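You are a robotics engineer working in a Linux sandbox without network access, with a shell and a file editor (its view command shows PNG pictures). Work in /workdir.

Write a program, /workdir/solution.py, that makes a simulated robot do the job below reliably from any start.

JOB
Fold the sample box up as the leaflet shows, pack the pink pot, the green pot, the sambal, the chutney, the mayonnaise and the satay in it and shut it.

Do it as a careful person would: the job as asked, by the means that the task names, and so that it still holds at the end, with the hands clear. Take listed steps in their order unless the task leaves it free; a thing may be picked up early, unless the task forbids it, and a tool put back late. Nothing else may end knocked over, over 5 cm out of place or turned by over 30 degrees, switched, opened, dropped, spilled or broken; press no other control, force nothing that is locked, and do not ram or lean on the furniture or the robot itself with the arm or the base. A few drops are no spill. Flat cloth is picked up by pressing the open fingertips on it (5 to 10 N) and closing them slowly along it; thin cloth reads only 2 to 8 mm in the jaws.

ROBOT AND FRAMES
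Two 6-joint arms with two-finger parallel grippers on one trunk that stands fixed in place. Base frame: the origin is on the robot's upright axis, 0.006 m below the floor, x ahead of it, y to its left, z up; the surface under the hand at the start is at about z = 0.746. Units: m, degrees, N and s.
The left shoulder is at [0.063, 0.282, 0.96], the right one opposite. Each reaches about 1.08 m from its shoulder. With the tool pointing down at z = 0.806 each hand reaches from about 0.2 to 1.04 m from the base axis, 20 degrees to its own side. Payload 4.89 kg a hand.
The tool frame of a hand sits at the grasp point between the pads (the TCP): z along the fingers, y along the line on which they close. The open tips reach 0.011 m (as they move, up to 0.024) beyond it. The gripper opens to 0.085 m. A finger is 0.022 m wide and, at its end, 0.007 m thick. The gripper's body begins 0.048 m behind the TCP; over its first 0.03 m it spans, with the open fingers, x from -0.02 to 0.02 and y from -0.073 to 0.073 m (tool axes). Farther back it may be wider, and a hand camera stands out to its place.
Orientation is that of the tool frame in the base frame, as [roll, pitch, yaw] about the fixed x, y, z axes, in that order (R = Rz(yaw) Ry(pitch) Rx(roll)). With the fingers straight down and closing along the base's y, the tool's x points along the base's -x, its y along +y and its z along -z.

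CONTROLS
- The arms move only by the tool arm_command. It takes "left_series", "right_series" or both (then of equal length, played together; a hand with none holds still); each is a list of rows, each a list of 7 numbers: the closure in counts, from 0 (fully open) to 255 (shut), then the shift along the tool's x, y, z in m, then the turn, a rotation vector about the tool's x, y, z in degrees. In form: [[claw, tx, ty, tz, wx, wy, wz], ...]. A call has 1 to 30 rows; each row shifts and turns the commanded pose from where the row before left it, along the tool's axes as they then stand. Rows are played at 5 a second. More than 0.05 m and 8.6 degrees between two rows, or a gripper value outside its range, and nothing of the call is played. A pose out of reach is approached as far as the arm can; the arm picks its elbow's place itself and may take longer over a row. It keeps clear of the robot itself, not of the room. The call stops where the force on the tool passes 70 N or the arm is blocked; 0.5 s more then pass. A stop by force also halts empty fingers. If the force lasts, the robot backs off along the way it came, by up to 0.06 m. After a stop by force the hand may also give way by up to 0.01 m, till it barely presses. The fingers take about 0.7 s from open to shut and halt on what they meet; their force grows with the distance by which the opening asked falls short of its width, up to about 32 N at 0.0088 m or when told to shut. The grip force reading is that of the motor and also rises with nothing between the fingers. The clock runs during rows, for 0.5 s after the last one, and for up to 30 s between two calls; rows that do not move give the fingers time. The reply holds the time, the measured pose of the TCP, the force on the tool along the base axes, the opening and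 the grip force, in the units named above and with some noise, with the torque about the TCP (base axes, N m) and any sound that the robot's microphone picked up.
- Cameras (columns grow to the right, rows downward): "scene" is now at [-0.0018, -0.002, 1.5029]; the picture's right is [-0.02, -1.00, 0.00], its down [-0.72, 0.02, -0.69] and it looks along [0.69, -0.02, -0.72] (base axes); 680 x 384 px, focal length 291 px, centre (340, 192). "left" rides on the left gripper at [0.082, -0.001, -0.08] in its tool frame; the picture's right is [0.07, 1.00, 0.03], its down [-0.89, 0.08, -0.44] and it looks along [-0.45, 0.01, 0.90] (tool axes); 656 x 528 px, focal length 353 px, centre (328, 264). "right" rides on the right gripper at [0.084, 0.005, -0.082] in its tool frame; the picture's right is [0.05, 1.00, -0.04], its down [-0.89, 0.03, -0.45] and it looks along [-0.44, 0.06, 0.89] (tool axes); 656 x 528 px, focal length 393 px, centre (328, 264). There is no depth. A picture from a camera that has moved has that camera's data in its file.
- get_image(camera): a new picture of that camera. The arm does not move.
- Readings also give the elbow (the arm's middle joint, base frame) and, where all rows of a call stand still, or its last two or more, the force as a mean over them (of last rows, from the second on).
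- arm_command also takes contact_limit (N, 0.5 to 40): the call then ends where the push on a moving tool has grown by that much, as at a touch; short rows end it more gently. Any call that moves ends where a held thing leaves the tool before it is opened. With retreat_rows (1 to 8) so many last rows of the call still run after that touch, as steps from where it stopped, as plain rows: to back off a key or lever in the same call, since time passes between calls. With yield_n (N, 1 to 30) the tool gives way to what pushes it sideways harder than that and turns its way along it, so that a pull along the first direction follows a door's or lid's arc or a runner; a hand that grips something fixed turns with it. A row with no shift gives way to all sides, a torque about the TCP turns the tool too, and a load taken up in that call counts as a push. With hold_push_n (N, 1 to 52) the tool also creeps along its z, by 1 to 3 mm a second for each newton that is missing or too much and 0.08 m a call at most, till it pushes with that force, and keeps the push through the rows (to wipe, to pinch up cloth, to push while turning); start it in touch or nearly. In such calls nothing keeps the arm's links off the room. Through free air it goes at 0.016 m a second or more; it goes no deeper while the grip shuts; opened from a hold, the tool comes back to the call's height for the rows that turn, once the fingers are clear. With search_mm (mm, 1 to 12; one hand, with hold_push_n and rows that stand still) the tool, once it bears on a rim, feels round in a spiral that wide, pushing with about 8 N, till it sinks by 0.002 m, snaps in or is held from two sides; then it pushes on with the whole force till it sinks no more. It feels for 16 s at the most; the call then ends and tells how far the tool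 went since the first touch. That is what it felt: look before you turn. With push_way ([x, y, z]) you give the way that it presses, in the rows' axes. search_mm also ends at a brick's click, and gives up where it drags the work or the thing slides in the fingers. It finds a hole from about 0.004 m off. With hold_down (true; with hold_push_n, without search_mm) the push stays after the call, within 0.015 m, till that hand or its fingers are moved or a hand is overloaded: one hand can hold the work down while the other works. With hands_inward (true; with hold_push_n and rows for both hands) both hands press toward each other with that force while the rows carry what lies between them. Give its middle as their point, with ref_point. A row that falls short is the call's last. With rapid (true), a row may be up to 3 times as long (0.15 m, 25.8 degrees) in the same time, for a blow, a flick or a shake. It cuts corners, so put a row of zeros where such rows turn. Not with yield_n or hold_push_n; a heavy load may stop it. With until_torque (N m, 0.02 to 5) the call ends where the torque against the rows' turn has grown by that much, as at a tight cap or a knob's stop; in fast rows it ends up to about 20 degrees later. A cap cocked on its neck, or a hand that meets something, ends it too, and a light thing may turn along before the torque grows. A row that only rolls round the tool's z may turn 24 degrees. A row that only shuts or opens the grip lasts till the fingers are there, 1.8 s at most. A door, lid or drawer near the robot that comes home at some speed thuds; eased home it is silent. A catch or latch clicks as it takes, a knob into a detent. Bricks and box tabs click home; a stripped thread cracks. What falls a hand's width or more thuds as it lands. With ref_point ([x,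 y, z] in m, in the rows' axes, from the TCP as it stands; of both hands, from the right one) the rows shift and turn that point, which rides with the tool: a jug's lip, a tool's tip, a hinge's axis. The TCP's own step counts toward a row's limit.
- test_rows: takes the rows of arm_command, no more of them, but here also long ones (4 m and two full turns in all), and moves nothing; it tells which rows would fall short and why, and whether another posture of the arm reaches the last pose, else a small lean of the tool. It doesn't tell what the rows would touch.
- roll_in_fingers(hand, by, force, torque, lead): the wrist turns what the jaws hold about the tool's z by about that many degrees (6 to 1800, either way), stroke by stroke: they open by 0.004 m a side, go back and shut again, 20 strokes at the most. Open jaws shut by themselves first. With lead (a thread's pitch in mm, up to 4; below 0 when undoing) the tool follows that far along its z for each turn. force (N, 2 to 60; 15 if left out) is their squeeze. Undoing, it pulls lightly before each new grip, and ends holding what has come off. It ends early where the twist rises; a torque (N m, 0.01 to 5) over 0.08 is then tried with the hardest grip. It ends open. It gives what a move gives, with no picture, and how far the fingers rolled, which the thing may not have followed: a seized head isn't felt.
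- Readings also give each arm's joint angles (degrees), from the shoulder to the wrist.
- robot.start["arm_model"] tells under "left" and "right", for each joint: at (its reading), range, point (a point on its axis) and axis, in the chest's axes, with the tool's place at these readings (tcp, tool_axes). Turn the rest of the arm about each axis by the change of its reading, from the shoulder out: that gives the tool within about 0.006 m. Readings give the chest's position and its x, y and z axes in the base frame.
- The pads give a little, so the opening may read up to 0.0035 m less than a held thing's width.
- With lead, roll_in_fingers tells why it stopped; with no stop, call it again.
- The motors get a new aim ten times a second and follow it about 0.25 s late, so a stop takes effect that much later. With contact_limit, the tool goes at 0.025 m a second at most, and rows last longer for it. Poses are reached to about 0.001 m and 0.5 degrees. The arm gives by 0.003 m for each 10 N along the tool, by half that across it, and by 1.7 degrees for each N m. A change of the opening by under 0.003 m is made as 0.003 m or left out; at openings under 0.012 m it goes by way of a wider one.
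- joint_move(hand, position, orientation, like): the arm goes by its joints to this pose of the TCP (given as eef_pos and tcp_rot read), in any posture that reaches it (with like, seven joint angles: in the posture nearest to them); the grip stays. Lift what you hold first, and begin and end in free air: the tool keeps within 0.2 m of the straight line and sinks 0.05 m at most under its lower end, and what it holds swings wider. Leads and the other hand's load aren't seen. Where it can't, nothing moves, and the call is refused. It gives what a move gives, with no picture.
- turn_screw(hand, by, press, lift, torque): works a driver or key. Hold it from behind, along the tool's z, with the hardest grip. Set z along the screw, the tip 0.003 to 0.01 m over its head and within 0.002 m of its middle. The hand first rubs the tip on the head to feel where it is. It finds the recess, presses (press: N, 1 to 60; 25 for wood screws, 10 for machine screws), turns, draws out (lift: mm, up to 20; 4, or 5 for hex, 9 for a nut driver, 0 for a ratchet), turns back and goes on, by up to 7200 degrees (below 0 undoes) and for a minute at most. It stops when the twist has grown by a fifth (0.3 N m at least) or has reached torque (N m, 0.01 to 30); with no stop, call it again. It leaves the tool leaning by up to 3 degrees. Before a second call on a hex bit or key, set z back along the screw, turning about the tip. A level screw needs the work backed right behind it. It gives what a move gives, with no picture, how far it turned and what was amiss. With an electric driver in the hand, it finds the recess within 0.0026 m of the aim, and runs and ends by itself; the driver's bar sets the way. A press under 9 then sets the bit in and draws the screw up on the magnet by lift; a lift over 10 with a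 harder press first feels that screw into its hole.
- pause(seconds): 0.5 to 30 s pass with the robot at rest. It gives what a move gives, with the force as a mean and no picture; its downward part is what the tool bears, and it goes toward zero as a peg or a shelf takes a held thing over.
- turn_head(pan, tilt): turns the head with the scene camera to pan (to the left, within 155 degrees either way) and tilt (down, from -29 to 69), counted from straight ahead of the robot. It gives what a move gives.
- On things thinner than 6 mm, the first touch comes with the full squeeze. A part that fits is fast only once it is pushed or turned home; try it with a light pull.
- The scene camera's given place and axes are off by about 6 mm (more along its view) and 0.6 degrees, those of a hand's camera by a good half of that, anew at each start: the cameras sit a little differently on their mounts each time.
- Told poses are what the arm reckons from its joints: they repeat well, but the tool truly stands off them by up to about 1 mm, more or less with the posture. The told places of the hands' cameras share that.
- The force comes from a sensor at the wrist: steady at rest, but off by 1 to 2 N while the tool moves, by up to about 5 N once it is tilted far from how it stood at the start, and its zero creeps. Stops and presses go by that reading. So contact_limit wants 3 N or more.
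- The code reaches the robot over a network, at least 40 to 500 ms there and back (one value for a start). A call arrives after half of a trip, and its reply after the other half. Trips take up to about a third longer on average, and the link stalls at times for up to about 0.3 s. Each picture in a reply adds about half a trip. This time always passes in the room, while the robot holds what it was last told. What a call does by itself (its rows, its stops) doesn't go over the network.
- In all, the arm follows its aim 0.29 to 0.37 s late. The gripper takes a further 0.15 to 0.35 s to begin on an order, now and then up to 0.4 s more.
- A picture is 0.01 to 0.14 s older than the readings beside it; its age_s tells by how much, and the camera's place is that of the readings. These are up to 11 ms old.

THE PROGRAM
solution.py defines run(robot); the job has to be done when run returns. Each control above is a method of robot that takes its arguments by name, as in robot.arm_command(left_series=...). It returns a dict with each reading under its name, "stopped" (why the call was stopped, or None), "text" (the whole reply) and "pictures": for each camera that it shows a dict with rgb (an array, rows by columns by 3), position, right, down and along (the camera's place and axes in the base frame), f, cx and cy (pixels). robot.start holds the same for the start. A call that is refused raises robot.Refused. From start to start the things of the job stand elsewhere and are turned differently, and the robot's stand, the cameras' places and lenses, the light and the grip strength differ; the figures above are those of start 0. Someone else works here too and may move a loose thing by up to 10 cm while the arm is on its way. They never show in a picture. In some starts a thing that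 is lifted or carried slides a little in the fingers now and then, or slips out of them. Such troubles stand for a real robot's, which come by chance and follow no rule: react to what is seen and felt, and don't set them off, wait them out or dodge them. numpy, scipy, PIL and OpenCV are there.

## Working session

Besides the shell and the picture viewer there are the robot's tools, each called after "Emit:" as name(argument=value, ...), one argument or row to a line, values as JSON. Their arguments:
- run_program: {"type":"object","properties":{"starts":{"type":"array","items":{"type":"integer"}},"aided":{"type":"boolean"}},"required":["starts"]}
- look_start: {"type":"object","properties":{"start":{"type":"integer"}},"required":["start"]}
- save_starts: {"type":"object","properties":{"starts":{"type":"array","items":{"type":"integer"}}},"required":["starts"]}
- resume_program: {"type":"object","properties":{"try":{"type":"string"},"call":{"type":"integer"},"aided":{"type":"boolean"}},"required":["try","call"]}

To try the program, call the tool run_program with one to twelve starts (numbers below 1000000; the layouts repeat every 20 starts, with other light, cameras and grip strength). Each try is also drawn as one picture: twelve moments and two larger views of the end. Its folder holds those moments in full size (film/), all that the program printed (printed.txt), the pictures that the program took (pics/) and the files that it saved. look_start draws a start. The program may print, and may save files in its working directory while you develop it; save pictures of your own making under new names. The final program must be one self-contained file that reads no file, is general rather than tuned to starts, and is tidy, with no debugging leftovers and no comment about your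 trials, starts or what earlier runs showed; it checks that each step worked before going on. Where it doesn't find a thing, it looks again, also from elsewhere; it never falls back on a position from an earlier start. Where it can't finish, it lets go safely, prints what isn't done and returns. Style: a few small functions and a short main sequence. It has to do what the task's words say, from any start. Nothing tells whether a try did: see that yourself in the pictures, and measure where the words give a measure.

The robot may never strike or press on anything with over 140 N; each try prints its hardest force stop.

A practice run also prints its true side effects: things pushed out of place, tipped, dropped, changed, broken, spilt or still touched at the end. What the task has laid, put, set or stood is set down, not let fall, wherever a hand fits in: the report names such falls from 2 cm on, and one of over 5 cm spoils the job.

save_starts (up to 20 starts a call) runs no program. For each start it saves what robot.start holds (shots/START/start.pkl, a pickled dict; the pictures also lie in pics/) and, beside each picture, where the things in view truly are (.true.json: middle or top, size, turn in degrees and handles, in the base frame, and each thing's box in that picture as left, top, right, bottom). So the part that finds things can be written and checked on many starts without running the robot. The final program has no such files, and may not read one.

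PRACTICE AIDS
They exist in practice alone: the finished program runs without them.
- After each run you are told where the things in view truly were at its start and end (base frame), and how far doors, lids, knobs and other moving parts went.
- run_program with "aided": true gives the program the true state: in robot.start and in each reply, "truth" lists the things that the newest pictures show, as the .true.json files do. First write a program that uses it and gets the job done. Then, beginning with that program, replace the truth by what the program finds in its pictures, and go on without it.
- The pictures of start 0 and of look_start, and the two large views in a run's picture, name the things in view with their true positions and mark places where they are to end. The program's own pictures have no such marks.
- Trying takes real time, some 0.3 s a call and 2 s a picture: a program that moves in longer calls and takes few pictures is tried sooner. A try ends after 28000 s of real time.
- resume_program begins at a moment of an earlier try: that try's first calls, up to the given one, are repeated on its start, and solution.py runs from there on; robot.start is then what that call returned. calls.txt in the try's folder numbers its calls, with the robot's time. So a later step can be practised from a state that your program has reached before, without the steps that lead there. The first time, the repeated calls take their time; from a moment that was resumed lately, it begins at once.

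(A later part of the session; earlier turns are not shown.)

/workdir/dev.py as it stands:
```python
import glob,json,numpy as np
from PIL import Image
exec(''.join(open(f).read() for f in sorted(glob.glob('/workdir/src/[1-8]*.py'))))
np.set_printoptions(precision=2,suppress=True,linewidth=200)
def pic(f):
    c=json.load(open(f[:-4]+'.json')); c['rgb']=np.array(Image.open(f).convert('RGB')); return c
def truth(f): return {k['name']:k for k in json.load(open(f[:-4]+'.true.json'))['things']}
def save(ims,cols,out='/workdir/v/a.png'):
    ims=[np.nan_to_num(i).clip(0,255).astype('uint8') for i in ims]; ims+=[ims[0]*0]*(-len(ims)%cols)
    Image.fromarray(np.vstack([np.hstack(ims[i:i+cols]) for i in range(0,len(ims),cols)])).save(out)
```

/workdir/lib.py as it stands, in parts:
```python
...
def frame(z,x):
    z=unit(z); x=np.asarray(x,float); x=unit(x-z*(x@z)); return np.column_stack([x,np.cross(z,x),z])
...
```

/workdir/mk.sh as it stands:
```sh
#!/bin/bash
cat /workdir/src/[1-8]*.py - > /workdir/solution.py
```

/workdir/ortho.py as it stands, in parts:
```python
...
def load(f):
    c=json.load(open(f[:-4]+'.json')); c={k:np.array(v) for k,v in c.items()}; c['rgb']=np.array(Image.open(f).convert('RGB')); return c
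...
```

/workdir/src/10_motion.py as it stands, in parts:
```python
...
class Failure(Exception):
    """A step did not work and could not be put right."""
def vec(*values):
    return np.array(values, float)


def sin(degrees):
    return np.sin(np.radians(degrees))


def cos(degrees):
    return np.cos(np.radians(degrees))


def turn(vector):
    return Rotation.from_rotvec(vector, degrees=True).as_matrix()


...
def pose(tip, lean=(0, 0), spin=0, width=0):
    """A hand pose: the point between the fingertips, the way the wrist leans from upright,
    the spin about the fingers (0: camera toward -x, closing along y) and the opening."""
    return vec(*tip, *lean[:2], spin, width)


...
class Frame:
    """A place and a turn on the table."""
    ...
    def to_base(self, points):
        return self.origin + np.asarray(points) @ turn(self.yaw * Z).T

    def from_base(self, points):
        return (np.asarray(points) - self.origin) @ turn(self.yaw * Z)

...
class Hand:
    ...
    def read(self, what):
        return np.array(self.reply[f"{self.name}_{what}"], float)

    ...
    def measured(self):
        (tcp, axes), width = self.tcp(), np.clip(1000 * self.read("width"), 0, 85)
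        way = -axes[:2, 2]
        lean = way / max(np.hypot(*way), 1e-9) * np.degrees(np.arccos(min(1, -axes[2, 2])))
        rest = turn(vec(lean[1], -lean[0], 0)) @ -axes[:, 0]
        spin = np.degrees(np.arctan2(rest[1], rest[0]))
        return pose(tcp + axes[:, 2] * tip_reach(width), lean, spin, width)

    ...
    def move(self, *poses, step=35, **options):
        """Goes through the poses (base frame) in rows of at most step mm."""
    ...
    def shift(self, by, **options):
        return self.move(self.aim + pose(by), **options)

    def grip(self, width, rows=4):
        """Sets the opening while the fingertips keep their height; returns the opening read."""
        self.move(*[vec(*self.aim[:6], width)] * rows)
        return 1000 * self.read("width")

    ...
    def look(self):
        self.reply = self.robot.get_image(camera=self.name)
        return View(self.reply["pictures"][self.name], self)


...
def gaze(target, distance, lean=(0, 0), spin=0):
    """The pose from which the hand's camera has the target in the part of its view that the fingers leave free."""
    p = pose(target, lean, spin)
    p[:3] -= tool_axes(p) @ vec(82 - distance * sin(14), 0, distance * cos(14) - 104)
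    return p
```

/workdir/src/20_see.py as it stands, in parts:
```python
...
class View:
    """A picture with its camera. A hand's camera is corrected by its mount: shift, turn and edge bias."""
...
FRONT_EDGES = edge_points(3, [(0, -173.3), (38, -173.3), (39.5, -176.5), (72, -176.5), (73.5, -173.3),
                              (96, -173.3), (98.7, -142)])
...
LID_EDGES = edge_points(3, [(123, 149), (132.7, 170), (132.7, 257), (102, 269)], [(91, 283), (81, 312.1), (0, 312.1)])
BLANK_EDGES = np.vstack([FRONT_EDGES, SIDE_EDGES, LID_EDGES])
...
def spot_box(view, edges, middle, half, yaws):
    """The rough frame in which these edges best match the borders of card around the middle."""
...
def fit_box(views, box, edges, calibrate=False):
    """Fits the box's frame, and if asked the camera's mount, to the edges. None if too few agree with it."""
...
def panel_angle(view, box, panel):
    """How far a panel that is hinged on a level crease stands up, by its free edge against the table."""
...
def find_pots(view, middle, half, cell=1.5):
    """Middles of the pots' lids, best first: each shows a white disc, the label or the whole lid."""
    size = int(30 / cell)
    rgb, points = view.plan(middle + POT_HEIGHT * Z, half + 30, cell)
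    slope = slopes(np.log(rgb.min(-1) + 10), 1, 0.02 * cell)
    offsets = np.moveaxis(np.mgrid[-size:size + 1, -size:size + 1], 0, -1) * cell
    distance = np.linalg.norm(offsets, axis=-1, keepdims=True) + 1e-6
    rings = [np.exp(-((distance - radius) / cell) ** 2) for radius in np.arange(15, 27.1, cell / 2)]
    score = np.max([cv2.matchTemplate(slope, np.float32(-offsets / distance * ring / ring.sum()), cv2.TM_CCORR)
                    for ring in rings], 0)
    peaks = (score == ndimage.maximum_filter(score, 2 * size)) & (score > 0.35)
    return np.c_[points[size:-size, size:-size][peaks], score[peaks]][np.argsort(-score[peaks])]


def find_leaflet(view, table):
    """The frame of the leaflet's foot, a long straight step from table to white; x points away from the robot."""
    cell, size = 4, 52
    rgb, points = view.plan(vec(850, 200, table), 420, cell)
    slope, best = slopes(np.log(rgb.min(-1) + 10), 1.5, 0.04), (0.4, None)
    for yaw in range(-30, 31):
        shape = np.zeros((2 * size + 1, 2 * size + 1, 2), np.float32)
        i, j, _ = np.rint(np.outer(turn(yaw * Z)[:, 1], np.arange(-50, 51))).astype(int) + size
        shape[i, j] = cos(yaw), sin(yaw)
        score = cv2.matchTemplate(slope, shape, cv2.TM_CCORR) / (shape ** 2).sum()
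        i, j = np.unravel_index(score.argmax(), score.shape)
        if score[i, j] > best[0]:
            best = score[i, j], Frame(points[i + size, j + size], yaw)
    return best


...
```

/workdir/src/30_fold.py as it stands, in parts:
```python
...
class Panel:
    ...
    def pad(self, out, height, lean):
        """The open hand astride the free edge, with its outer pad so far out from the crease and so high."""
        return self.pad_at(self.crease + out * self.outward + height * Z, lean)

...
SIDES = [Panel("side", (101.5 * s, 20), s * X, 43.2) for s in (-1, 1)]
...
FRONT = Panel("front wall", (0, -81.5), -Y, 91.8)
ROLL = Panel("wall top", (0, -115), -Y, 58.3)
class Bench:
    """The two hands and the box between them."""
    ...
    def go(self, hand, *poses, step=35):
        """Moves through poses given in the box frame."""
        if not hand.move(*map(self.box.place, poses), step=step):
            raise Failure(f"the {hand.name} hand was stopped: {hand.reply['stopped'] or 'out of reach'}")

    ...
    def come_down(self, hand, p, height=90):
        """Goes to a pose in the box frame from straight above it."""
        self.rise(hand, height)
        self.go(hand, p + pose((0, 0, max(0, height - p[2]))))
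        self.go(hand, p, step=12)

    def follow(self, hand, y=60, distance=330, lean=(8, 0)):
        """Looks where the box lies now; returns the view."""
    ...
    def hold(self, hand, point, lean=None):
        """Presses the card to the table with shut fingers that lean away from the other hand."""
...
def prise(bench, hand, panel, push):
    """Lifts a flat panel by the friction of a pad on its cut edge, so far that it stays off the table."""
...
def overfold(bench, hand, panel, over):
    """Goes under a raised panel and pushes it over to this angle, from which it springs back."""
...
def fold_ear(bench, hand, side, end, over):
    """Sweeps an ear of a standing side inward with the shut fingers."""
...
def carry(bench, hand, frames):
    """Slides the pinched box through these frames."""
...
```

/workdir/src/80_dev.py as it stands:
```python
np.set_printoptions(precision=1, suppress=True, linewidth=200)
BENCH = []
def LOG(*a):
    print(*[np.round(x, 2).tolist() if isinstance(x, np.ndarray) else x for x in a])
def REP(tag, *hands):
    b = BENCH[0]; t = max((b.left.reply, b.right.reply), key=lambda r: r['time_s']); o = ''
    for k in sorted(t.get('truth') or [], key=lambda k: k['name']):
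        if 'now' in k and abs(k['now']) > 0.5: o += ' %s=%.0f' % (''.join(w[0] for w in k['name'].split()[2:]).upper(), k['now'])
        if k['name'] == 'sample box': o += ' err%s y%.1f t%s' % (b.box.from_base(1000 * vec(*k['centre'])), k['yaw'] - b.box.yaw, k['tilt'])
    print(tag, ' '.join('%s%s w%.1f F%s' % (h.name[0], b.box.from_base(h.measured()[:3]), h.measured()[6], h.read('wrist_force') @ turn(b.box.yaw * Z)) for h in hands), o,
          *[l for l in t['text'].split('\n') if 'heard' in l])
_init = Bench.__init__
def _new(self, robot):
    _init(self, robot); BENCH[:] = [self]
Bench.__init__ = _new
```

View /workdir/v/a.png

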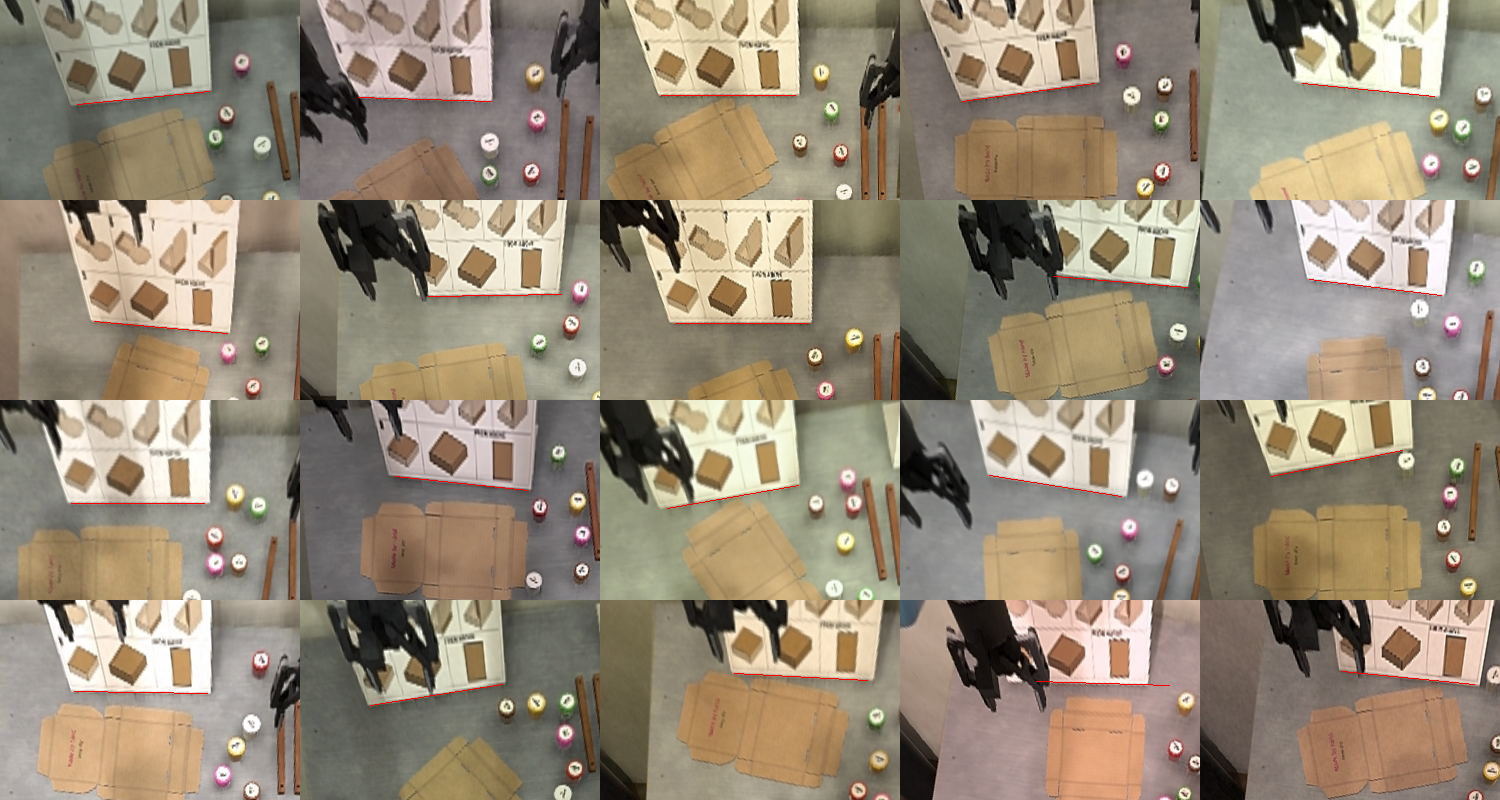

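```bash
cd /workdir && python3 - <<'E'
s=open('src/20_see.py').read()
s=s.replace("(score > 0.35)","(score > 0.88)").replace("return np.c_[points[size:-size, size:-size][peaks], score[peaks]][np.argsort(-score[peaks])]","return points[size:-size, size:-size][peaks][np.argsort(-score[peaks])]")
s=s.replace("""            best = score[i, j], Frame(points[i + size, j + size], yaw)
    return best
""","""            best = score[i, j], Frame(points[i + size, j + size], yaw)
    return best[1]
""")
open('src/20_see.py','w').write(s+'\n\n')
E
cat > src/40_steps.py <<'E'
# ---------------------------------------------------------------- the steps of the job

def park(bench, hand):
    """Takes a hand up and out of the other's way and the head's view."""
    hand.shift(max(0, 900 - hand.aim[2]) * Z, step=20)
    hand.move(pose((430, 420 * np.sign(hand.shoulder[1]), 1050)))


def survey(bench):
    """A view from the head, set right by where the hands' cameras found the blank."""
    view = View(bench.robot.get_image(camera="scene")["pictures"]["scene"])
    view.told_place += bench.head_error
    return view


def calibrate(bench, hand, lean):
    """Finds the box and the true seat of the hand's camera together, from several views."""
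    middle, views = bench.box.to_base((0, 60, 0)), []
    for distance, spin, aside in ((380, 0, 0), (320, 65, 60), (320, -65, 60), (280, 0, -70)):
        hand.move(gaze(middle - aside * Y, distance, lean, spin))
        views.append(hand.look())
    box = spot_box(views[0], bench.edges, bench.box.origin, 140, bench.box.yaw + np.arange(-30, 31, 2))
    return fit_box(views, box, bench.edges, calibrate=True)


def find_blank(bench):
    """Finds the flat blank from the head, then the table's height by touch, then the blank exactly."""
    left = bench.left
    park(bench, left)
    park(bench, bench.right)
    bench.head_error = np.zeros(3)
    scene = survey(bench)
    bench.box = spot_box(scene, BLANK_EDGES, vec(600, 150, 746), 400, range(-100, 260, 3))
    left.move(pose(bench.box.origin + 120 * Z, width=55))
    left.shift(-95 * Z, step=15)
    left.shift(-50 * Z, step=3, contact_limit=4)
    bench.box.origin[2] = left.measured()[2] - 3
    left.shift(120 * Z)
    seen = fit_box([scene], bench.box, BLANK_EDGES) or bench.box
    bench.box = calibrate(bench, left, (0, 0))
    bench.head_error = bench.box.origin - seen.origin
    scene.told_place += bench.head_error
    REP("found %s" % bench.head_error)  #DEV
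    return find_leaflet(scene, bench.box.origin[2]), find_pots(scene, vec(700, -100, bench.box.origin[2]), 420)


def fold_up(bench, panel, over, least, y):
    """Folds a panel with the left hand till it rests at the least angle or more."""
    hand, angle = bench.left, 0
    for attempt in range(4):
        if angle < 45:
            prise(bench, hand, panel, 8 + 2 * attempt)
        else:
            bench.come_down(hand, panel.pad(panel.length, 6, 20))
        overfold(bench, hand, panel, over)
        angle = panel_angle(bench.follow(hand, y), bench.box, panel)
        REP("%s seen at %d" % (panel.name, angle), hand)  #DEV
        if angle >= least:
            return
        over += 10 * (angle >= 45)
    raise Failure(f"the {panel.name} does not stay up")


def make_room(frame, leaflet, pots, gap):
    """Shifts a frame away from the leaflet and to the left of the pots till the blank clears them."""
    away, left = leaflet.to_base([-X, Y]) - leaflet.origin
    while leaflet.from_base(frame.to_base(BLANK_EDGES[:, :3]))[:, 0].max() > -25:
        frame.origin += 3 * away
    while (abs(frame.from_base(pots)[:, :2] - (0, 68)) < vec(145, 245) + 26 + gap).all(1).any():
        frame.origin += 3 * left
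    return frame


def raise_sides(bench, leaflet, pots):
    """Folds up the side that is easier to get at, slides the blank by it to a free place and folds the other."""
    left, right = bench.left, bench.right
    first, second = SIDES if bench.box.yaw < 55 else SIDES[::-1]
    bench.hold(right, (0, -55), turn(-bench.box.yaw * Z) @ (-28 * Y))
    bench.follow(left)
    bench.edges = np.vstack([FRONT_EDGES, LID_EDGES])
    fold_up(bench, first, 140, 60, 60)
    park(bench, right)
    bench.come_down(left, pose(first.crease + 3 * first.outward + 14 * Z, 10 * first.outward, -90, 40))
    REP("pinch %.1f" % left.grip(0, 7), left)  #DEV
    place = leaflet.to_base(-320 * X)
    place += (110 - place[1]) * vec(-np.tan(np.radians(leaflet.yaw)), 1, 0)
    start, goal = bench.box, make_room(Frame(place, leaflet.yaw + 8), leaflet, pots, 50)
    carry(bench, left, [make_room(Frame(start.origin + s * (goal.origin - start.origin),
                                        start.yaw + s * (goal.yaw - start.yaw)), leaflet, pots, 15)
                        for s in np.linspace(0, 1, 13)])
    REP("carried %s" % goal.origin, left)  #DEV
    left.grip(50)
    bench.follow(left)
    park(bench, left)
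    bench.box = calibrate(bench, right, (0, -15))
    REP("cal right")  #DEV
    bench.hold(right, (0, -55))
    bench.follow(left)
    fold_up(bench, second, 140, 60, 60)


def fold_ears(bench):
    left, right = bench.left, bench.right
    for side in (-1, 1):
        fold_ear(bench, left, side, 1, 143)
    bench.follow(left)
    REP("back ears")  #DEV
    park(bench, right)
    bench.hold(left, (0, 50))
    bench.follow(right, -30, lean=(0, -12))
    for side in (-1, 1):
        fold_ear(bench, right, side, -1, 143)
    bench.follow(right, -30, lean=(0, -12))
    REP("front ears")  #DEV


def raise_front(bench):
    hand = bench.right
    prise(bench, hand, ROLL, 7)
    under = [FRONT.pad(91.5 * cos(a) - s * sin(20), 91.5 * sin(a) - s * cos(20), 20)
             for a, s in ((20, 12), (35, 18), (50, 25), (70, 30), (80, 30), (50, 25), (30, 15))]
    bench.go(hand, FRONT.pad(87, 3, 20), *under, step=8)
    bench.edges = LID_EDGES
    bench.go(hand, pose((0, -150, 110), width=55))
    REP("front up", hand)  #DEV
    bench.go(hand, gaze((0, -30, 0), 330, (0, -12))); hand.look()
    bench.come_down(hand, pose((0, -170, 40)), 110)
    bench.go(hand, *[pose((0, y, z)) for y, z in ((-135, 45), (-115, 58), (-95, 63), (-80, 68), (-65, 64), (-55, 56), (-50, 49))], step=6)
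    hand.look(); REP("roof", hand)  #DEV


E
./mk.sh <<'E'
def run(robot):
    b=Bench(robot)
    raise_sides(b,*find_blank(b)); fold_ears(b); raise_front(b)
E
```

```text
(no output)
```

Emit:
run_program(
  starts=[12],
  aided=true,
)

```text
start 12: the program crashed; ended at 29 s after 17 calls; force stops 0; side effects: none; picture: runs/027_start12/film.png
truly, at the start (base frame, m): sample box middle [0.664, 0.212, 0.739], turned 125.0 degrees; pink pot middle [0.888, -0.088, 0.752], turned -72.0 degrees; sample box inside top [0.663, 0.211, 0.741], turned 125.0 degrees; green pot middle [0.55, -0.141, 0.752], turned -129.0 degrees; sambal middle [0.815, -0.107, 0.752], turned 18.0 degrees; chutney middle [0.706, -0.082, 0.752], turned 147.0 degrees; mayonnaise middle [0.571, -0.05, 0.752], turned -165.0 degrees; satay middle [0.813, 0.002, 0.752], turned -91.0 degrees; sample box right side middle [0.594, 0.314, 0.739], turned to 0.0 degrees (shut 90.0, open 0.0); sample box right back ear middle [0.51, 0.255, 0.739], turned to 0.0 degrees (shut 90.0, open 0.0); sample box right front ear middle [0.681, 0.373, 0.739], turned to -0.0 degrees (shut 90.0, open 0.0); sample box back wall middle [0.579, 0.154, 0.739], turned to -0.0 degrees (shut 90.0, open 0.0); sample box front wall middle [0.749, 0.271, 0.739], turned to -0.0 degrees (shut 90.0, open 0.0); sample box wall top middle [0.77, 0.285, 0.739], turned to -0.0 degrees (shut 90.0, open 0.0); sample box right lid wing middle [0.432, 0.19, 0.739], turned to 0.0 degrees (shut 90.0, open 0.0); sample box inner wall middle [0.79, 0.299, 0.739], turned to 0.0 degrees (shut 90.0, open 0.0)
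truly, at the end (base frame, m): sample box middle [0.664, 0.212, 0.739], turned 125.0 degrees; pink pot middle [0.888, -0.088, 0.752], turned -72.0 degrees; sample box inside top [0.663, 0.211, 0.741], turned 125.0 degrees; green pot middle [0.55, -0.141, 0.752], turned -129.0 degrees; sambal middle [0.815, -0.107, 0.752], turned 18.0 degrees; chutney middle [0.706, -0.082, 0.752], turned 147.0 degrees; mayonnaise middle [0.571, -0.05, 0.752], turned -165.0 degrees; satay middle [0.813, 0.002, 0.752], turned -91.0 degrees; sample box right side middle [0.594, 0.314, 0.739], turned to 0.0 degrees (shut 90.0, open 0.0); sample box back wall middle [0.579, 0.154, 0.739], turned to -0.0 degrees (shut 90.0, open 0.0); sample box right back ear middle [0.51, 0.255, 0.739], turned to 0.0 degrees (shut 90.0, open 0.0); sample box front wall middle [0.749, 0.271, 0.739], turned to 0.0 degrees (shut 90.0, open 0.0); sample box right front ear middle [0.681, 0.373, 0.739], turned to 0.0 degrees (shut 90.0, open 0.0); sample box wall top middle [0.77, 0.285, 0.739], turned to -0.0 degrees (shut 90.0, open 0.0); sample box left side middle [0.734, 0.111, 0.739], turned to 0.0 degrees (shut 90.0, open 0.0); sample box inner wall middle [0.79, 0.299, 0.739], turned to -0.0 degrees (shut 90.0, open 0.0)
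truly, parts that move: sample box right side turns from 90 (shut) to 0 (open) degrees: 0 at the start, 0 to 0 on the way, 0 at the end; sample box right back ear turns from 90 (shut) to 0 (open) degrees: 0 at the start, 0 to 0 on the way, 0 at the end; sample box right front ear turns from 90 (shut) to 0 (open) degrees: -0 at the start, -0 to -0 on the way, 0 at the end; sample box back wall turns from 90 (shut) to 0 (open) degrees: -0 at the start, -0 to -0 on the way, -0 at the end; sample box front wall turns from 90 (shut) to 0 (open) degrees: -0 at the start, -0 to -0 on the way, 0 at the end; sample box wall top turns from 90 (shut) to 0 (open) degrees: -0 at the start, -0 to -0 on the way, -0 at the end; sample box right lid wing turns from 90 (shut) to 0 (open) degrees: 0 at the start, 0 to 0 on the way, 0 at the end; sample box inner wall turns from 90 (shut) to 0 (open) degrees: 0 at the start, 0 to 0 on the way, -0 at the end
   fit [668.07, 212.76, 124.3] [0.53, 0.49]
   fit [663.67, 212.0, 124.52, 4.91, 0.47, 0.42, 0.35, 0.18, -0.1, -0.32] [0.69, 0.47]
Traceback (most recent call last):
  File "solution.py", line 599, in run
    raise_sides(b,*find_blank(b)); fold_ears(b); raise_front(b)
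                   ~~~~~~~~~~^^^
  File "solution.py", line 492, in find_blank
    REP("found %s" % bench.head_error)  #DEV
    ~~~^^^^^^^^^^^^^^^^^^^^^^^^^^^^^^^
  File "solution.py", line 586, in REP
    b = BENCH[0]; t = max((b.left.reply, b.right.reply), key=lambda r: r['time_s']); o = ''
                      ~~~^^^^^^^^^^^^^^^^^^^^^^^^^^^^^^^^^^^^^^^^^^^^^^^^^^^^^^^^^^
  File "solution.py", line 586, in <lambda>
    b = BENCH[0]; t = max((b.left.reply, b.right.reply), key=lambda r: r['time_s']); o = ''
                                                                       ~^^^^^^^^^^
KeyError: 'time_s'
```

```bash
cd /workdir && wc -l src/* && python3 -c "
import pickle; s=pickle.load(open('shots/0/start.pkl','rb')); print(list(s)); print(s['text'][:200])"; python3 - <<'E'
s=open('/workdir/src/80_dev.py').read()
s=s.replace("key=lambda r: r['time_s']","key=lambda r: float(re.search(r'time_s\\D*([\\d.]+)', r['text'])[1])")
open('/workdir/src/80_dev.py','w').write(s)
E
./mk.sh <<'E'
def run(robot):
    b=Bench(robot)
    raise_sides(b,*find_blank(b)); fold_ears(b); raise_front(b)
E
```

```text
  155 src/10_motion.py
  177 src/20_see.py
  117 src/30_fold.py
  131 src/40_steps.py
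   16 src/80_dev.py
  596 total
['stopped', 'text', 'time_s', 'left_eef_pos', 'left_tcp_rot', 'left_wrist_force', 'left_moment', 'left_width', 'left_grip_force', 'left_joint angles', 'left_elbow', 'right_eef_pos', 'right_tcp_rot', 'right_wrist_force', 'right_moment', 'right_width', 'right_grip_force', 'right_joint angles', 'right_elbow', 'chest position', 'chest axes', 'head pan, tilt', 'pictures', 'arm_model']
time_s: 0.0
left_eef_pos: [0.6842, 0.3003, 1.0502]
left_tcp_rot: [-180.0, 0.0, -180.0]
left_wrist_force: [0.0, 0.0, 0.0]
left_moment: [0.0, 0.0, 0.0]
left_width: 0.0853
left_grip_force: 0.0
left_joint
```

Emit:
run_program(
  starts=[12],
  aided=true,
)

```text
start 12: the program crashed; ended at 29 s after 17 calls; force stops 0; side effects: none; picture: runs/028_start12/film.png
truly, at the start (base frame, m): sample box middle [0.664, 0.212, 0.739], turned 125.0 degrees; pink pot middle [0.888, -0.088, 0.752], turned -72.0 degrees; sample box inside top [0.663, 0.211, 0.741], turned 125.0 degrees; green pot middle [0.55, -0.141, 0.752], turned -129.0 degrees; sambal middle [0.815, -0.107, 0.752], turned 18.0 degrees; chutney middle [0.706, -0.082, 0.752], turned 147.0 degrees; mayonnaise middle [0.571, -0.05, 0.752], turned -165.0 degrees; satay middle [0.813, 0.002, 0.752], turned -91.0 degrees; sample box right side middle [0.594, 0.314, 0.739], turned to 0.0 degrees (shut 90.0, open 0.0); sample box right back ear middle [0.51, 0.255, 0.739], turned to 0.0 degrees (shut 90.0, open 0.0); sample box right front ear middle [0.681, 0.373, 0.739], turned to -0.0 degrees (shut 90.0, open 0.0); sample box back wall middle [0.579, 0.154, 0.739], turned to -0.0 degrees (shut 90.0, open 0.0); sample box front wall middle [0.749, 0.271, 0.739], turned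 to -0.0 degrees (shut 90.0, open 0.0); sample box wall top middle [0.77, 0.285, 0.739], turned to -0.0 degrees (shut 90.0, open 0.0); sample box right lid wing middle [0.432, 0.19, 0.739], turned to 0.0 degrees (shut 90.0, open 0.0); sample box inner wall middle [0.79, 0.299, 0.739], turned to 0.0 degrees (shut 90.0, open 0.0)
truly, at the end (base frame, m): sample box middle [0.664, 0.212, 0.739], turned 125.0 degrees; pink pot middle [0.888, -0.088, 0.752], turned -72.0 degrees; sample box inside top [0.663, 0.211, 0.741], turned 125.0 degrees; green pot middle [0.55, -0.141, 0.752], turned -129.0 degrees; sambal middle [0.815, -0.107, 0.752], turned 18.0 degrees; chutney middle [0.706, -0.082, 0.752], turned 147.0 degrees; mayonnaise middle [0.571, -0.05, 0.752], turned -165.0 degrees; satay middle [0.813, 0.002, 0.752], turned -91.0 degrees; sample box right side middle [0.595, 0.314, 0.739], turned to 0.0 degrees (shut 90.0, open 0.0); sample box back wall middle [0.579, 0.154, 0.739], turned to 0.0 degrees (shut 90.0, open 0.0); sample box right back ear middle [0.51, 0.255, 0.739], turned to 0.0 degrees (shut 90.0, open 0.0); sample box front wall middle [0.749, 0.271, 0.739], turned to 0.0 degrees (shut 90.0, open 0.0); sample box right front ear middle [0.681, 0.373, 0.739], turned to 0.0 degrees (shut 90.0, open 0.0); sample box wall top middle [0.77, 0.285, 0.739], turned to -0.0 degrees (shut 90.0, open 0.0); sample box left side middle [0.734, 0.111, 0.739], turned to 0.0 degrees (shut 90.0, open 0.0); sample box inner wall middle [0.79, 0.299, 0.739], turned to -0.0 degrees (shut 90.0, open 0.0)
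truly, parts that move: sample box right side turns from 90 (shut) to 0 (open) degrees: 0 at the start, 0 to 0 on the way, 0 at the end; sample box right back ear turns from 90 (shut) to 0 (open) degrees: 0 at the start, 0 to 0 on the way, 0 at the end; sample box right front ear turns from 90 (shut) to 0 (open) degrees: -0 at the start, -0 to -0 on the way, 0 at the end; sample box back wall turns from 90 (shut) to 0 (open) degrees: -0 at the start, -0 to -0 on the way, 0 at the end; sample box front wall turns from 90 (shut) to 0 (open) degrees: -0 at the start, -0 to -0 on the way, 0 at the end; sample box wall top turns from 90 (shut) to 0 (open) degrees: -0 at the start, -0 to -0 on the way, -0 at the end; sample box right lid wing turns from 90 (shut) to 0 (open) degrees: 0 at the start, 0 to 0 on the way, 0 at the end; sample box inner wall turns from 90 (shut) to 0 (open) degrees: 0 at the start, 0 to 0 on the way, -0 at the end
   fit [667.73, 212.7, 124.3] [0.53, 0.49]
   fit [663.54, 212.12, 124.7, 4.61, 0.32, 0.19, 0.35, 0.25, -0.29, -0.4] [0.7, 0.47]
Traceback (most recent call last):
  File "solution.py", line 599, in run
    raise_sides(b,*find_blank(b)); fold_ears(b); raise_front(b)
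                   ~~~~~~~~~~^^^
  File "solution.py", line 492, in find_blank
    REP("found %s" % bench.head_error)  #DEV
    ~~~^^^^^^^^^^^^^^^^^^^^^^^^^^^^^^^
  File "solution.py", line 586, in REP
    b = BENCH[0]; t = max((b.left.reply, b.right.reply), key=lambda r: float(re.search(r'time_s\D*([\d.]+)', r['text'])[1])); o = ''
                      ~~~^^^^^^^^^^^^^^^^^^^^^^^^^^^^^^^^^^^^^^^^^^^^^^^^^^^^^^^^^^^^^^^^^^^^^^^^^^^^^^^^^^^^^^^^^^^^^^^^^^^
  File "solution.py", line 586, in <lambda>
    b = BENCH[0]; t = max((b.left.reply, b.right.reply), key=lambda r: float(re.search(r'time_s\D*([\d.]+)', r['text'])[1])); o = ''
                                                                             ~~~~~~~~~~~~~~~~~~~~~~~~~~~~~~~~~~~~~~~~~~^^^
TypeError: 'NoneType' object is not subscriptable
```

```bash
cd /workdir && python3 - <<'E'
s=open('src/10_motion.py').read()
s=s.replace('''        self.reply = self.robot.get_image(camera=self.name)
        return View(self.reply["pictures"][self.name], self)''','''        return View(self.robot.get_image(camera=self.name)["pictures"][self.name], self)''')
open('src/10_motion.py','w').write(s)
E
cat > src/80_dev.py <<'E'
import pickle, os
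np.set_printoptions(precision=1, suppress=True, linewidth=200)
class D: bench = None; calls = 0; truth = []; heard = []; log = None
def LOG(*a):
    D.log = D.log or open('log.txt', 'w')
    print(*[np.round(x, 2).tolist() if isinstance(x, np.ndarray) else x for x in a], file=D.log, flush=True)
def state():
    b = D.bench
    return dict(box=b.box and (b.box.origin.copy(), b.box.yaw), other={k: v for k, v in vars(b).items() if isinstance(v, (np.ndarray, float, int, list))},
                frames={k: (v.origin.copy(), v.yaw) for k, v in vars(b).items() if isinstance(v, Frame)},
                **{h.name: (h.aim.copy(), h.mount.copy()) for h in (b.left, b.right)})
def REP(tag, *hands):
    b = D.bench; o = ''
    for k in sorted(D.truth, key=lambda k: k['name']):
        if 'now' in k and abs(k['now']) > 0.5: o += ' %s=%.0f' % (''.join(w[0] for w in k['name'].split()[2:]).upper(), k['now'])
        if k['name'] == 'sample box': o += ' err%s y%.1f t%s' % (b.box.from_base(1000 * vec(*k['centre'])), k['yaw'] - b.box.yaw, k['tilt'])
    LOG(D.calls, tag, ' '.join('%s%s w%.1f F%s' % (h.name[0], b.box.from_base(h.measured()[:3]), h.measured()[6], h.read('wrist_force') @ turn(b.box.yaw * Z)) for h in hands), o, *D.heard)
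    D.heard = []; os.makedirs('st', exist_ok=True); pickle.dump(state(), open('st/%d.pkl' % D.calls, 'wb'))
class Spy:
    def __init__(s, r): s.r = r; s.start = r.start; s.Refused = r.Refused
    def __getattr__(s, n):
        def f(**k):
            r = getattr(s.r, n)(**k); D.calls += 1; D.truth = r.get('truth') or D.truth
            D.heard += [l[:160] for l in r['text'].split('\n') if ('heard' in l or 'stopped' in l or 'reach' in l or 'clear' in l) and 'as much as was asked' not in l]
            if n == 'get_image':
                os.makedirs('st', exist_ok=True); pickle.dump((r['pictures'][k['camera']], r.get('truth'), state()), open('st/p%03d_%s.pkl' % (D.calls, k['camera']), 'wb'))
            return r
        return f
_init = Bench.__init__
def _new(self, robot):
    D.bench = self; _init(self, Spy(robot))
Bench.__init__ = _new
def resume(robot, name, call):
    b = Bench(robot); s = pickle.load(open('/workdir/runs/%s/st/%d.pkl' % (name, call), 'rb')); D.calls = call
    vars(b).update(s['other']); vars(b).update({k: Frame(*v) for k, v in s['frames'].items()})
    for h in (b.left, b.right): h.aim, h.mount = s[h.name]
    return b

E
cat >> dev.py <<'E'
import types,sys
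def LOG(*a): print(*[np.round(x, 2).tolist() if isinstance(x, np.ndarray) else x for x in a])
np.set_printoptions(precision=2)
def shot(run,n):
    f=glob.glob('/workdir/runs/%s*/st/p%03d_*.pkl'%(run,n))[0]; p,t,s=pickle.load(open(f,'rb')); cam=f[:-4].split('_')[-1]
    v=View(p,types.SimpleNamespace(mount=s[cam][1]) if cam in s else None)
    return v,s['box'] and Frame(*s['box']),{k['name']:k for k in t or []}
def sheet(run,ns,cols=3,scale=1):
    ims=[]
    for n in ns:
        im=np.zeros((528,680,3),'uint8'); r=shot(run,n)[0].rgb; im[:r.shape[0],:r.shape[1]]=r
        im=cv2.resize(im,None,fx=scale,fy=scale,interpolation=cv2.INTER_AREA); cv2.putText(im,str(n),(3,15),0,.5,(255,255,0)); ims.append(im)
    save(ims,cols)
E
cat > mk.sh <<'E'
#!/bin/bash
cat /workdir/src/[1-8]*.py - > /workdir/solution.py; python3 -m pyflakes /workdir/solution.py 2>/dev/null; python3 /workdir/solution.py
E
cat > lg.sh <<'E'
#!/bin/bash
for d in /workdir/runs/$1*; do echo == $d; grep -v '^   fit' $d/log.txt | tr -s ' ' | sed 's/\[ /[/g' | cut -c1-230 | tail -${2:-100}; done
E
chmod +x lg.sh
./mk.sh <<'E'
def run(robot):
    b=Bench(robot)
    raise_sides(b,*find_blank(b)); fold_ears(b); raise_front(b)
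E
```

```text
(no output)
```

Emit:
run_program(
  starts=[12],
  aided=true,
)

```text
start 12: the program ran to its end; ended at 317 s after 131 calls; force stops 0; side effects: sample box is still touched; sample box inner is still touched; picture: runs/029_start12/film.png
truly, at the start (base frame, m): sample box middle [0.664, 0.212, 0.739], turned 125.0 degrees; pink pot middle [0.888, -0.088, 0.752], turned -72.0 degrees; sample box inside top [0.663, 0.211, 0.741], turned 125.0 degrees; green pot middle [0.55, -0.141, 0.752], turned -129.0 degrees; sambal middle [0.815, -0.107, 0.752], turned 18.0 degrees; chutney middle [0.706, -0.082, 0.752], turned 147.0 degrees; mayonnaise middle [0.571, -0.05, 0.752], turned -165.0 degrees; satay middle [0.813, 0.002, 0.752], turned -91.0 degrees; sample box right side middle [0.594, 0.314, 0.739], turned to 0.0 degrees (shut 90.0, open 0.0); sample box right back ear middle [0.51, 0.255, 0.739], turned to 0.0 degrees (shut 90.0, open 0.0); sample box right front ear middle [0.681, 0.373, 0.739], turned to -0.0 degrees (shut 90.0, open 0.0); sample box back wall middle [0.579, 0.154, 0.739], turned to -0.0 degrees (shut 90.0, open 0.0); sample box front wall middle [0.749, 0.271, 0.739], turned to -0.0 degrees (shut 90.0, open 0.0); sample box wall top middle [0.77, 0.285, 0.739], turned to -0.0 degrees (shut 90.0, open 0.0); sample box right lid wing middle [0.432, 0.19, 0.739], turned to 0.0 degrees (shut 90.0, open 0.0); sample box inner wall middle [0.79, 0.299, 0.739], turned to 0.0 degrees (shut 90.0, open 0.0)
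truly, at the end (base frame, m): sample box middle [0.554, 0.214, 0.739], turned 16.0 degrees; sample box inside top [0.554, 0.216, 0.741], turned 16.0 degrees; sambal middle [0.815, -0.107, 0.752], turned 18.0 degrees; chutney middle [0.706, -0.082, 0.752], turned 147.0 degrees; mayonnaise middle [0.572, -0.053, 0.752], turned -164.0 degrees; satay middle [0.813, 0.002, 0.752], turned -91.0 degrees; sample box inner wall middle [0.571, 0.156, 0.787], turned to 9.5 degrees (shut 90.0, open 0.0); sample box back wall middle [0.526, 0.314, 0.739], turned to 0.0 degrees (shut 90.0, open 0.0); sample box wall top middle [0.577, 0.133, 0.783], turned to 79.6 degrees (shut 90.0, open 0.0); sample box front wall middle [0.577, 0.133, 0.761], turned to 82.0 degrees (shut 90.0, open 0.0); sample box right back ear middle [0.611, 0.318, 0.765], turned to 75.1 degrees (shut 90.0, open 0.0); sample box left back ear middle [0.453, 0.273, 0.764], turned to 76.8 degrees (shut 90.0, open 0.0); sample box left front ear middle [0.494, 0.129, 0.765], turned to 117.0 degrees (shut 90.0, open 0.0); sample box right front ear middle [0.652, 0.177, 0.765], turned to 124.4 degrees (shut 90.0, open 0.0); sample box right side middle [0.656, 0.243, 0.76], turned to 77.1 degrees (shut 90.0, open 0.0); sample box left side middle [0.453, 0.186, 0.761], turned to 79.9 degrees (shut 90.0, open 0.0)
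truly, parts that move: sample box right side turns from 90 (shut) to 0 (open) degrees: 0 at the start, 0 to 120.2 on the way, 77.1 at the end; sample box right back ear turns from 90 (shut) to 0 (open) degrees: 0 at the start, 0 to 130.9 on the way, 75.1 at the end; sample box right front ear turns from 90 (shut) to 0 (open) degrees: -0 at the start, -0 to 134.9 on the way, 124.4 at the end; sample box back wall turns from 90 (shut) to 0 (open) degrees: -0 at the start, -0 to -0 on the way, 0 at the end; sample box front wall turns from 90 (shut) to 0 (open) degrees: -0 at the start, -0 to 82 on the way, 82 at the end; sample box wall top turns from 90 (shut) to 0 (open) degrees: -0 at the start, -0 to 79.6 on the way, 79.6 at the end; sample box right lid wing turns from 90 (shut) to 0 (open) degrees: 0 at the start, 0 to 0.1 on the way, 0.1 at the end; sample box inner wall turns from 90 (shut) to 0 (open) degrees: 0 at the start, 0 to 15 on the way, 9.5 at the end
```

```bash
cd /workdir && ./lg.sh 029; grep fit runs/029*/log.txt
```

```text
== /workdir/runs/029_start12
17 found [-4.8 -0.5 0. ] err[-0.7 -0.5 1.6] y0.2 t0
21 hold r[0.9 -54.7 7.7] w0.0 F[1.1 7.7 28.5] err[0.1 -1.1 1.6] y0.2 t0
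28 pushed l[114. 20.1 3.5] w56.4 F[11.1 2.6 4.7] err[-1.4 -1.6 1.6] y0.2 t0
29 lifted l[102.2 21. 40.4] w56.4 F[11.1 5.7 2.9] err[-4.8 -2.9 1.6] y1.2 t0 RS=41
30 released l[128.3 20.1 11.5] w55.6 F[0. 2.2 -0.6] err[-4.8 -2.9 1.6] y1.2 t0 RS=16
32 over l[53.2 19.5 34.1] w55.6 F[13.2 3.4 14.3] err[-4.8 -2.9 1.6] y1.2 t0 RS=120
36 side seen at 71 l[40.1 61.4 213. ] w0.0 F[0.7 1.2 0.4] err[0.3 -0.7 1.6] y-0.2 t0 RS=70
42 pinch 2.7 l[105.8 20.1 14.4] w2.7 F[0.3 1.1 1.1] err[1.4 0.9 1.6] y-0.2 t0 RS=80
44 carried [549.1 210.5 737.4] l[103.5 21.5 14.5] w2.7 F[-0.1 0.9 3.6] err[-0.6 1.8 1.6] y0.0 t0 RS=80
58 cal right err[-0.8 -0.9 1.6] y-0.2 t0 RS=70
62 hold r[-0.8 -55. 7.7] w0.0 F[-9.2 -0.6 35.9] err[-0.8 -0.9 1.6] y-0.2 t0 RS=70
69 pushed l[-114.3 22.5 3.7] w56.4 F[-12.2 3.9 6.7] err[1.9 -1.7 1.6] y-0.3 t0 RS=70
70 lifted l[-102.3 23.6 39.1] w56.4 F[-15.3 5.8 3.9] err[5.1 -1.7 1.6] y-1.3 t0 LS=38 RS=70
71 released l[-127.8 22. 11.4] w55.6 F[-1.9 1.3 3.5] err[5.1 -1.7 1.6] y-1.3 t0 LS=14 RS=70
73 over l[-50.5 21.7 29.1] w55.6 F[-1.8 1. 4.8] err[6.3 -1. 1.6] y-1.3 t0 LS=129
77 side seen at 76 l[23.3 63.6 214.2] w0.0 F[-0.7 0.1 0.2] err[0.2 -0.6 1.6] y0.1 t0 LS=76 RS=70
82 ear l[-71.1 63.4 19. ] w0.0 F[-0.1 0. 0.2] err[0.2 -0.6 1.6] y0.1 t0 LBE=134 LS=75
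88 ear l[69.5 63.3 19.8] w0.0 F[-1. 0.1 0.3] err[0.2 -0.6 1.6] y0.1 t0 RBE=131 RS=71
92 back ears err[-0.5 -0.2 1.6] y0.2 t0 LS=74 RS=70
98 hold l[-0.3 52.1 7.2] w0.0 F[-11.7 -2.4 44. ] err[-3. -1.5 1.6] y-0.8 t0 LBE=77 LS=74 RBE=75 RS=70
106 ear r[-71.3 -62.1 19.1] w0.0 F[0.2 -0.3 0.2] err[0.8 -0.9 1.6] y-0.3 t0 LBE=77 LFE=137 LS=75 RBE=75
112 ear r[70.2 -61.7 18.9] w0.0 F[0.4 0.2 0.6] err[0.8 -0.9 1.6] y-0.3 t0 LBE=77 RBE=75 RFE=135 RS=70
116 front ears err[-0.4 -1.4 1.6] y0.0 t0 LBE=77 LFE=79 LS=74 RBE=75 RFE=78 RS=69
120 pushed r[0.9 -144.7 3.9] w56.4 F[1. -10.6 5.8] err[-0.4 -1.4 1.6] y0.0 t0 LBE=77 LFE=79 RBE=75 RFE=78
121 lifted r[1.1 -123.8 53.4] w56.4 F[0.1 -7.4 6.2] err[-0.1 -0.5 1.6] y0.0 t0 IW=15 LBE=77 LFE=79 RBE=75 RFE=78 WT=45
122 released r[-0. -156.8 11.4] w55.6 F[0.5 0.6 3.8] err[-0.1 -0.5 1.6] y0.0 t0 LBE=77 LFE=79 RBE=75 RFE=78 WT=18
124 front up r[0.2 -151.2 107.3] w55.6 F[0.6 0.3 0. ] err[-0.1 -0.5 1.6] y0.0 t0 FW=11 IW=1 LBE=77 LS=74 RBE=75 RS=69 WT=41
131 roof r[0. -49.2 52.9] w0.0 F[-0. 2.5 11.9] err[-0.1 -0.5 1.6] y0.0 t0 FW=82 IW=10 LBE=77 LFE=117 RBE=75 RFE=124 WT=80
   fit [668.0, 212.76, 124.31] [0.53, 0.49]
   fit [663.18, 212.26, 124.78, 4.57, 0.36, 0.45, 0.37, 0.27, -0.32, -0.46] [0.69, 0.47]
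   fit [663.91, 212.26, 124.84] [0.47, 0.85]
   fit [668.6, 209.38, 126.24] [0.64, 0.92]
   fit [548.23, 212.81, 18.28] [1.0, 1.0]
   fit [548.48, 213.13, 18.16, -1.89, -2.03, 0.77, 0.22, -0.22, 0.0, -0.56] [0.58, 0.65]
   fit [548.67, 212.98, 18.32] [1.0, 0.72]
   fit [554.64, 214.55, 16.85] [1.0, 0.73]
   fit [554.44, 214.33, 16.83] [1.0, 0.72]
   fit [552.98, 213.66, 16.31] [0.86, 0.69]
   fit [554.0, 214.49, 16.0] [0.86, 0.69]
```

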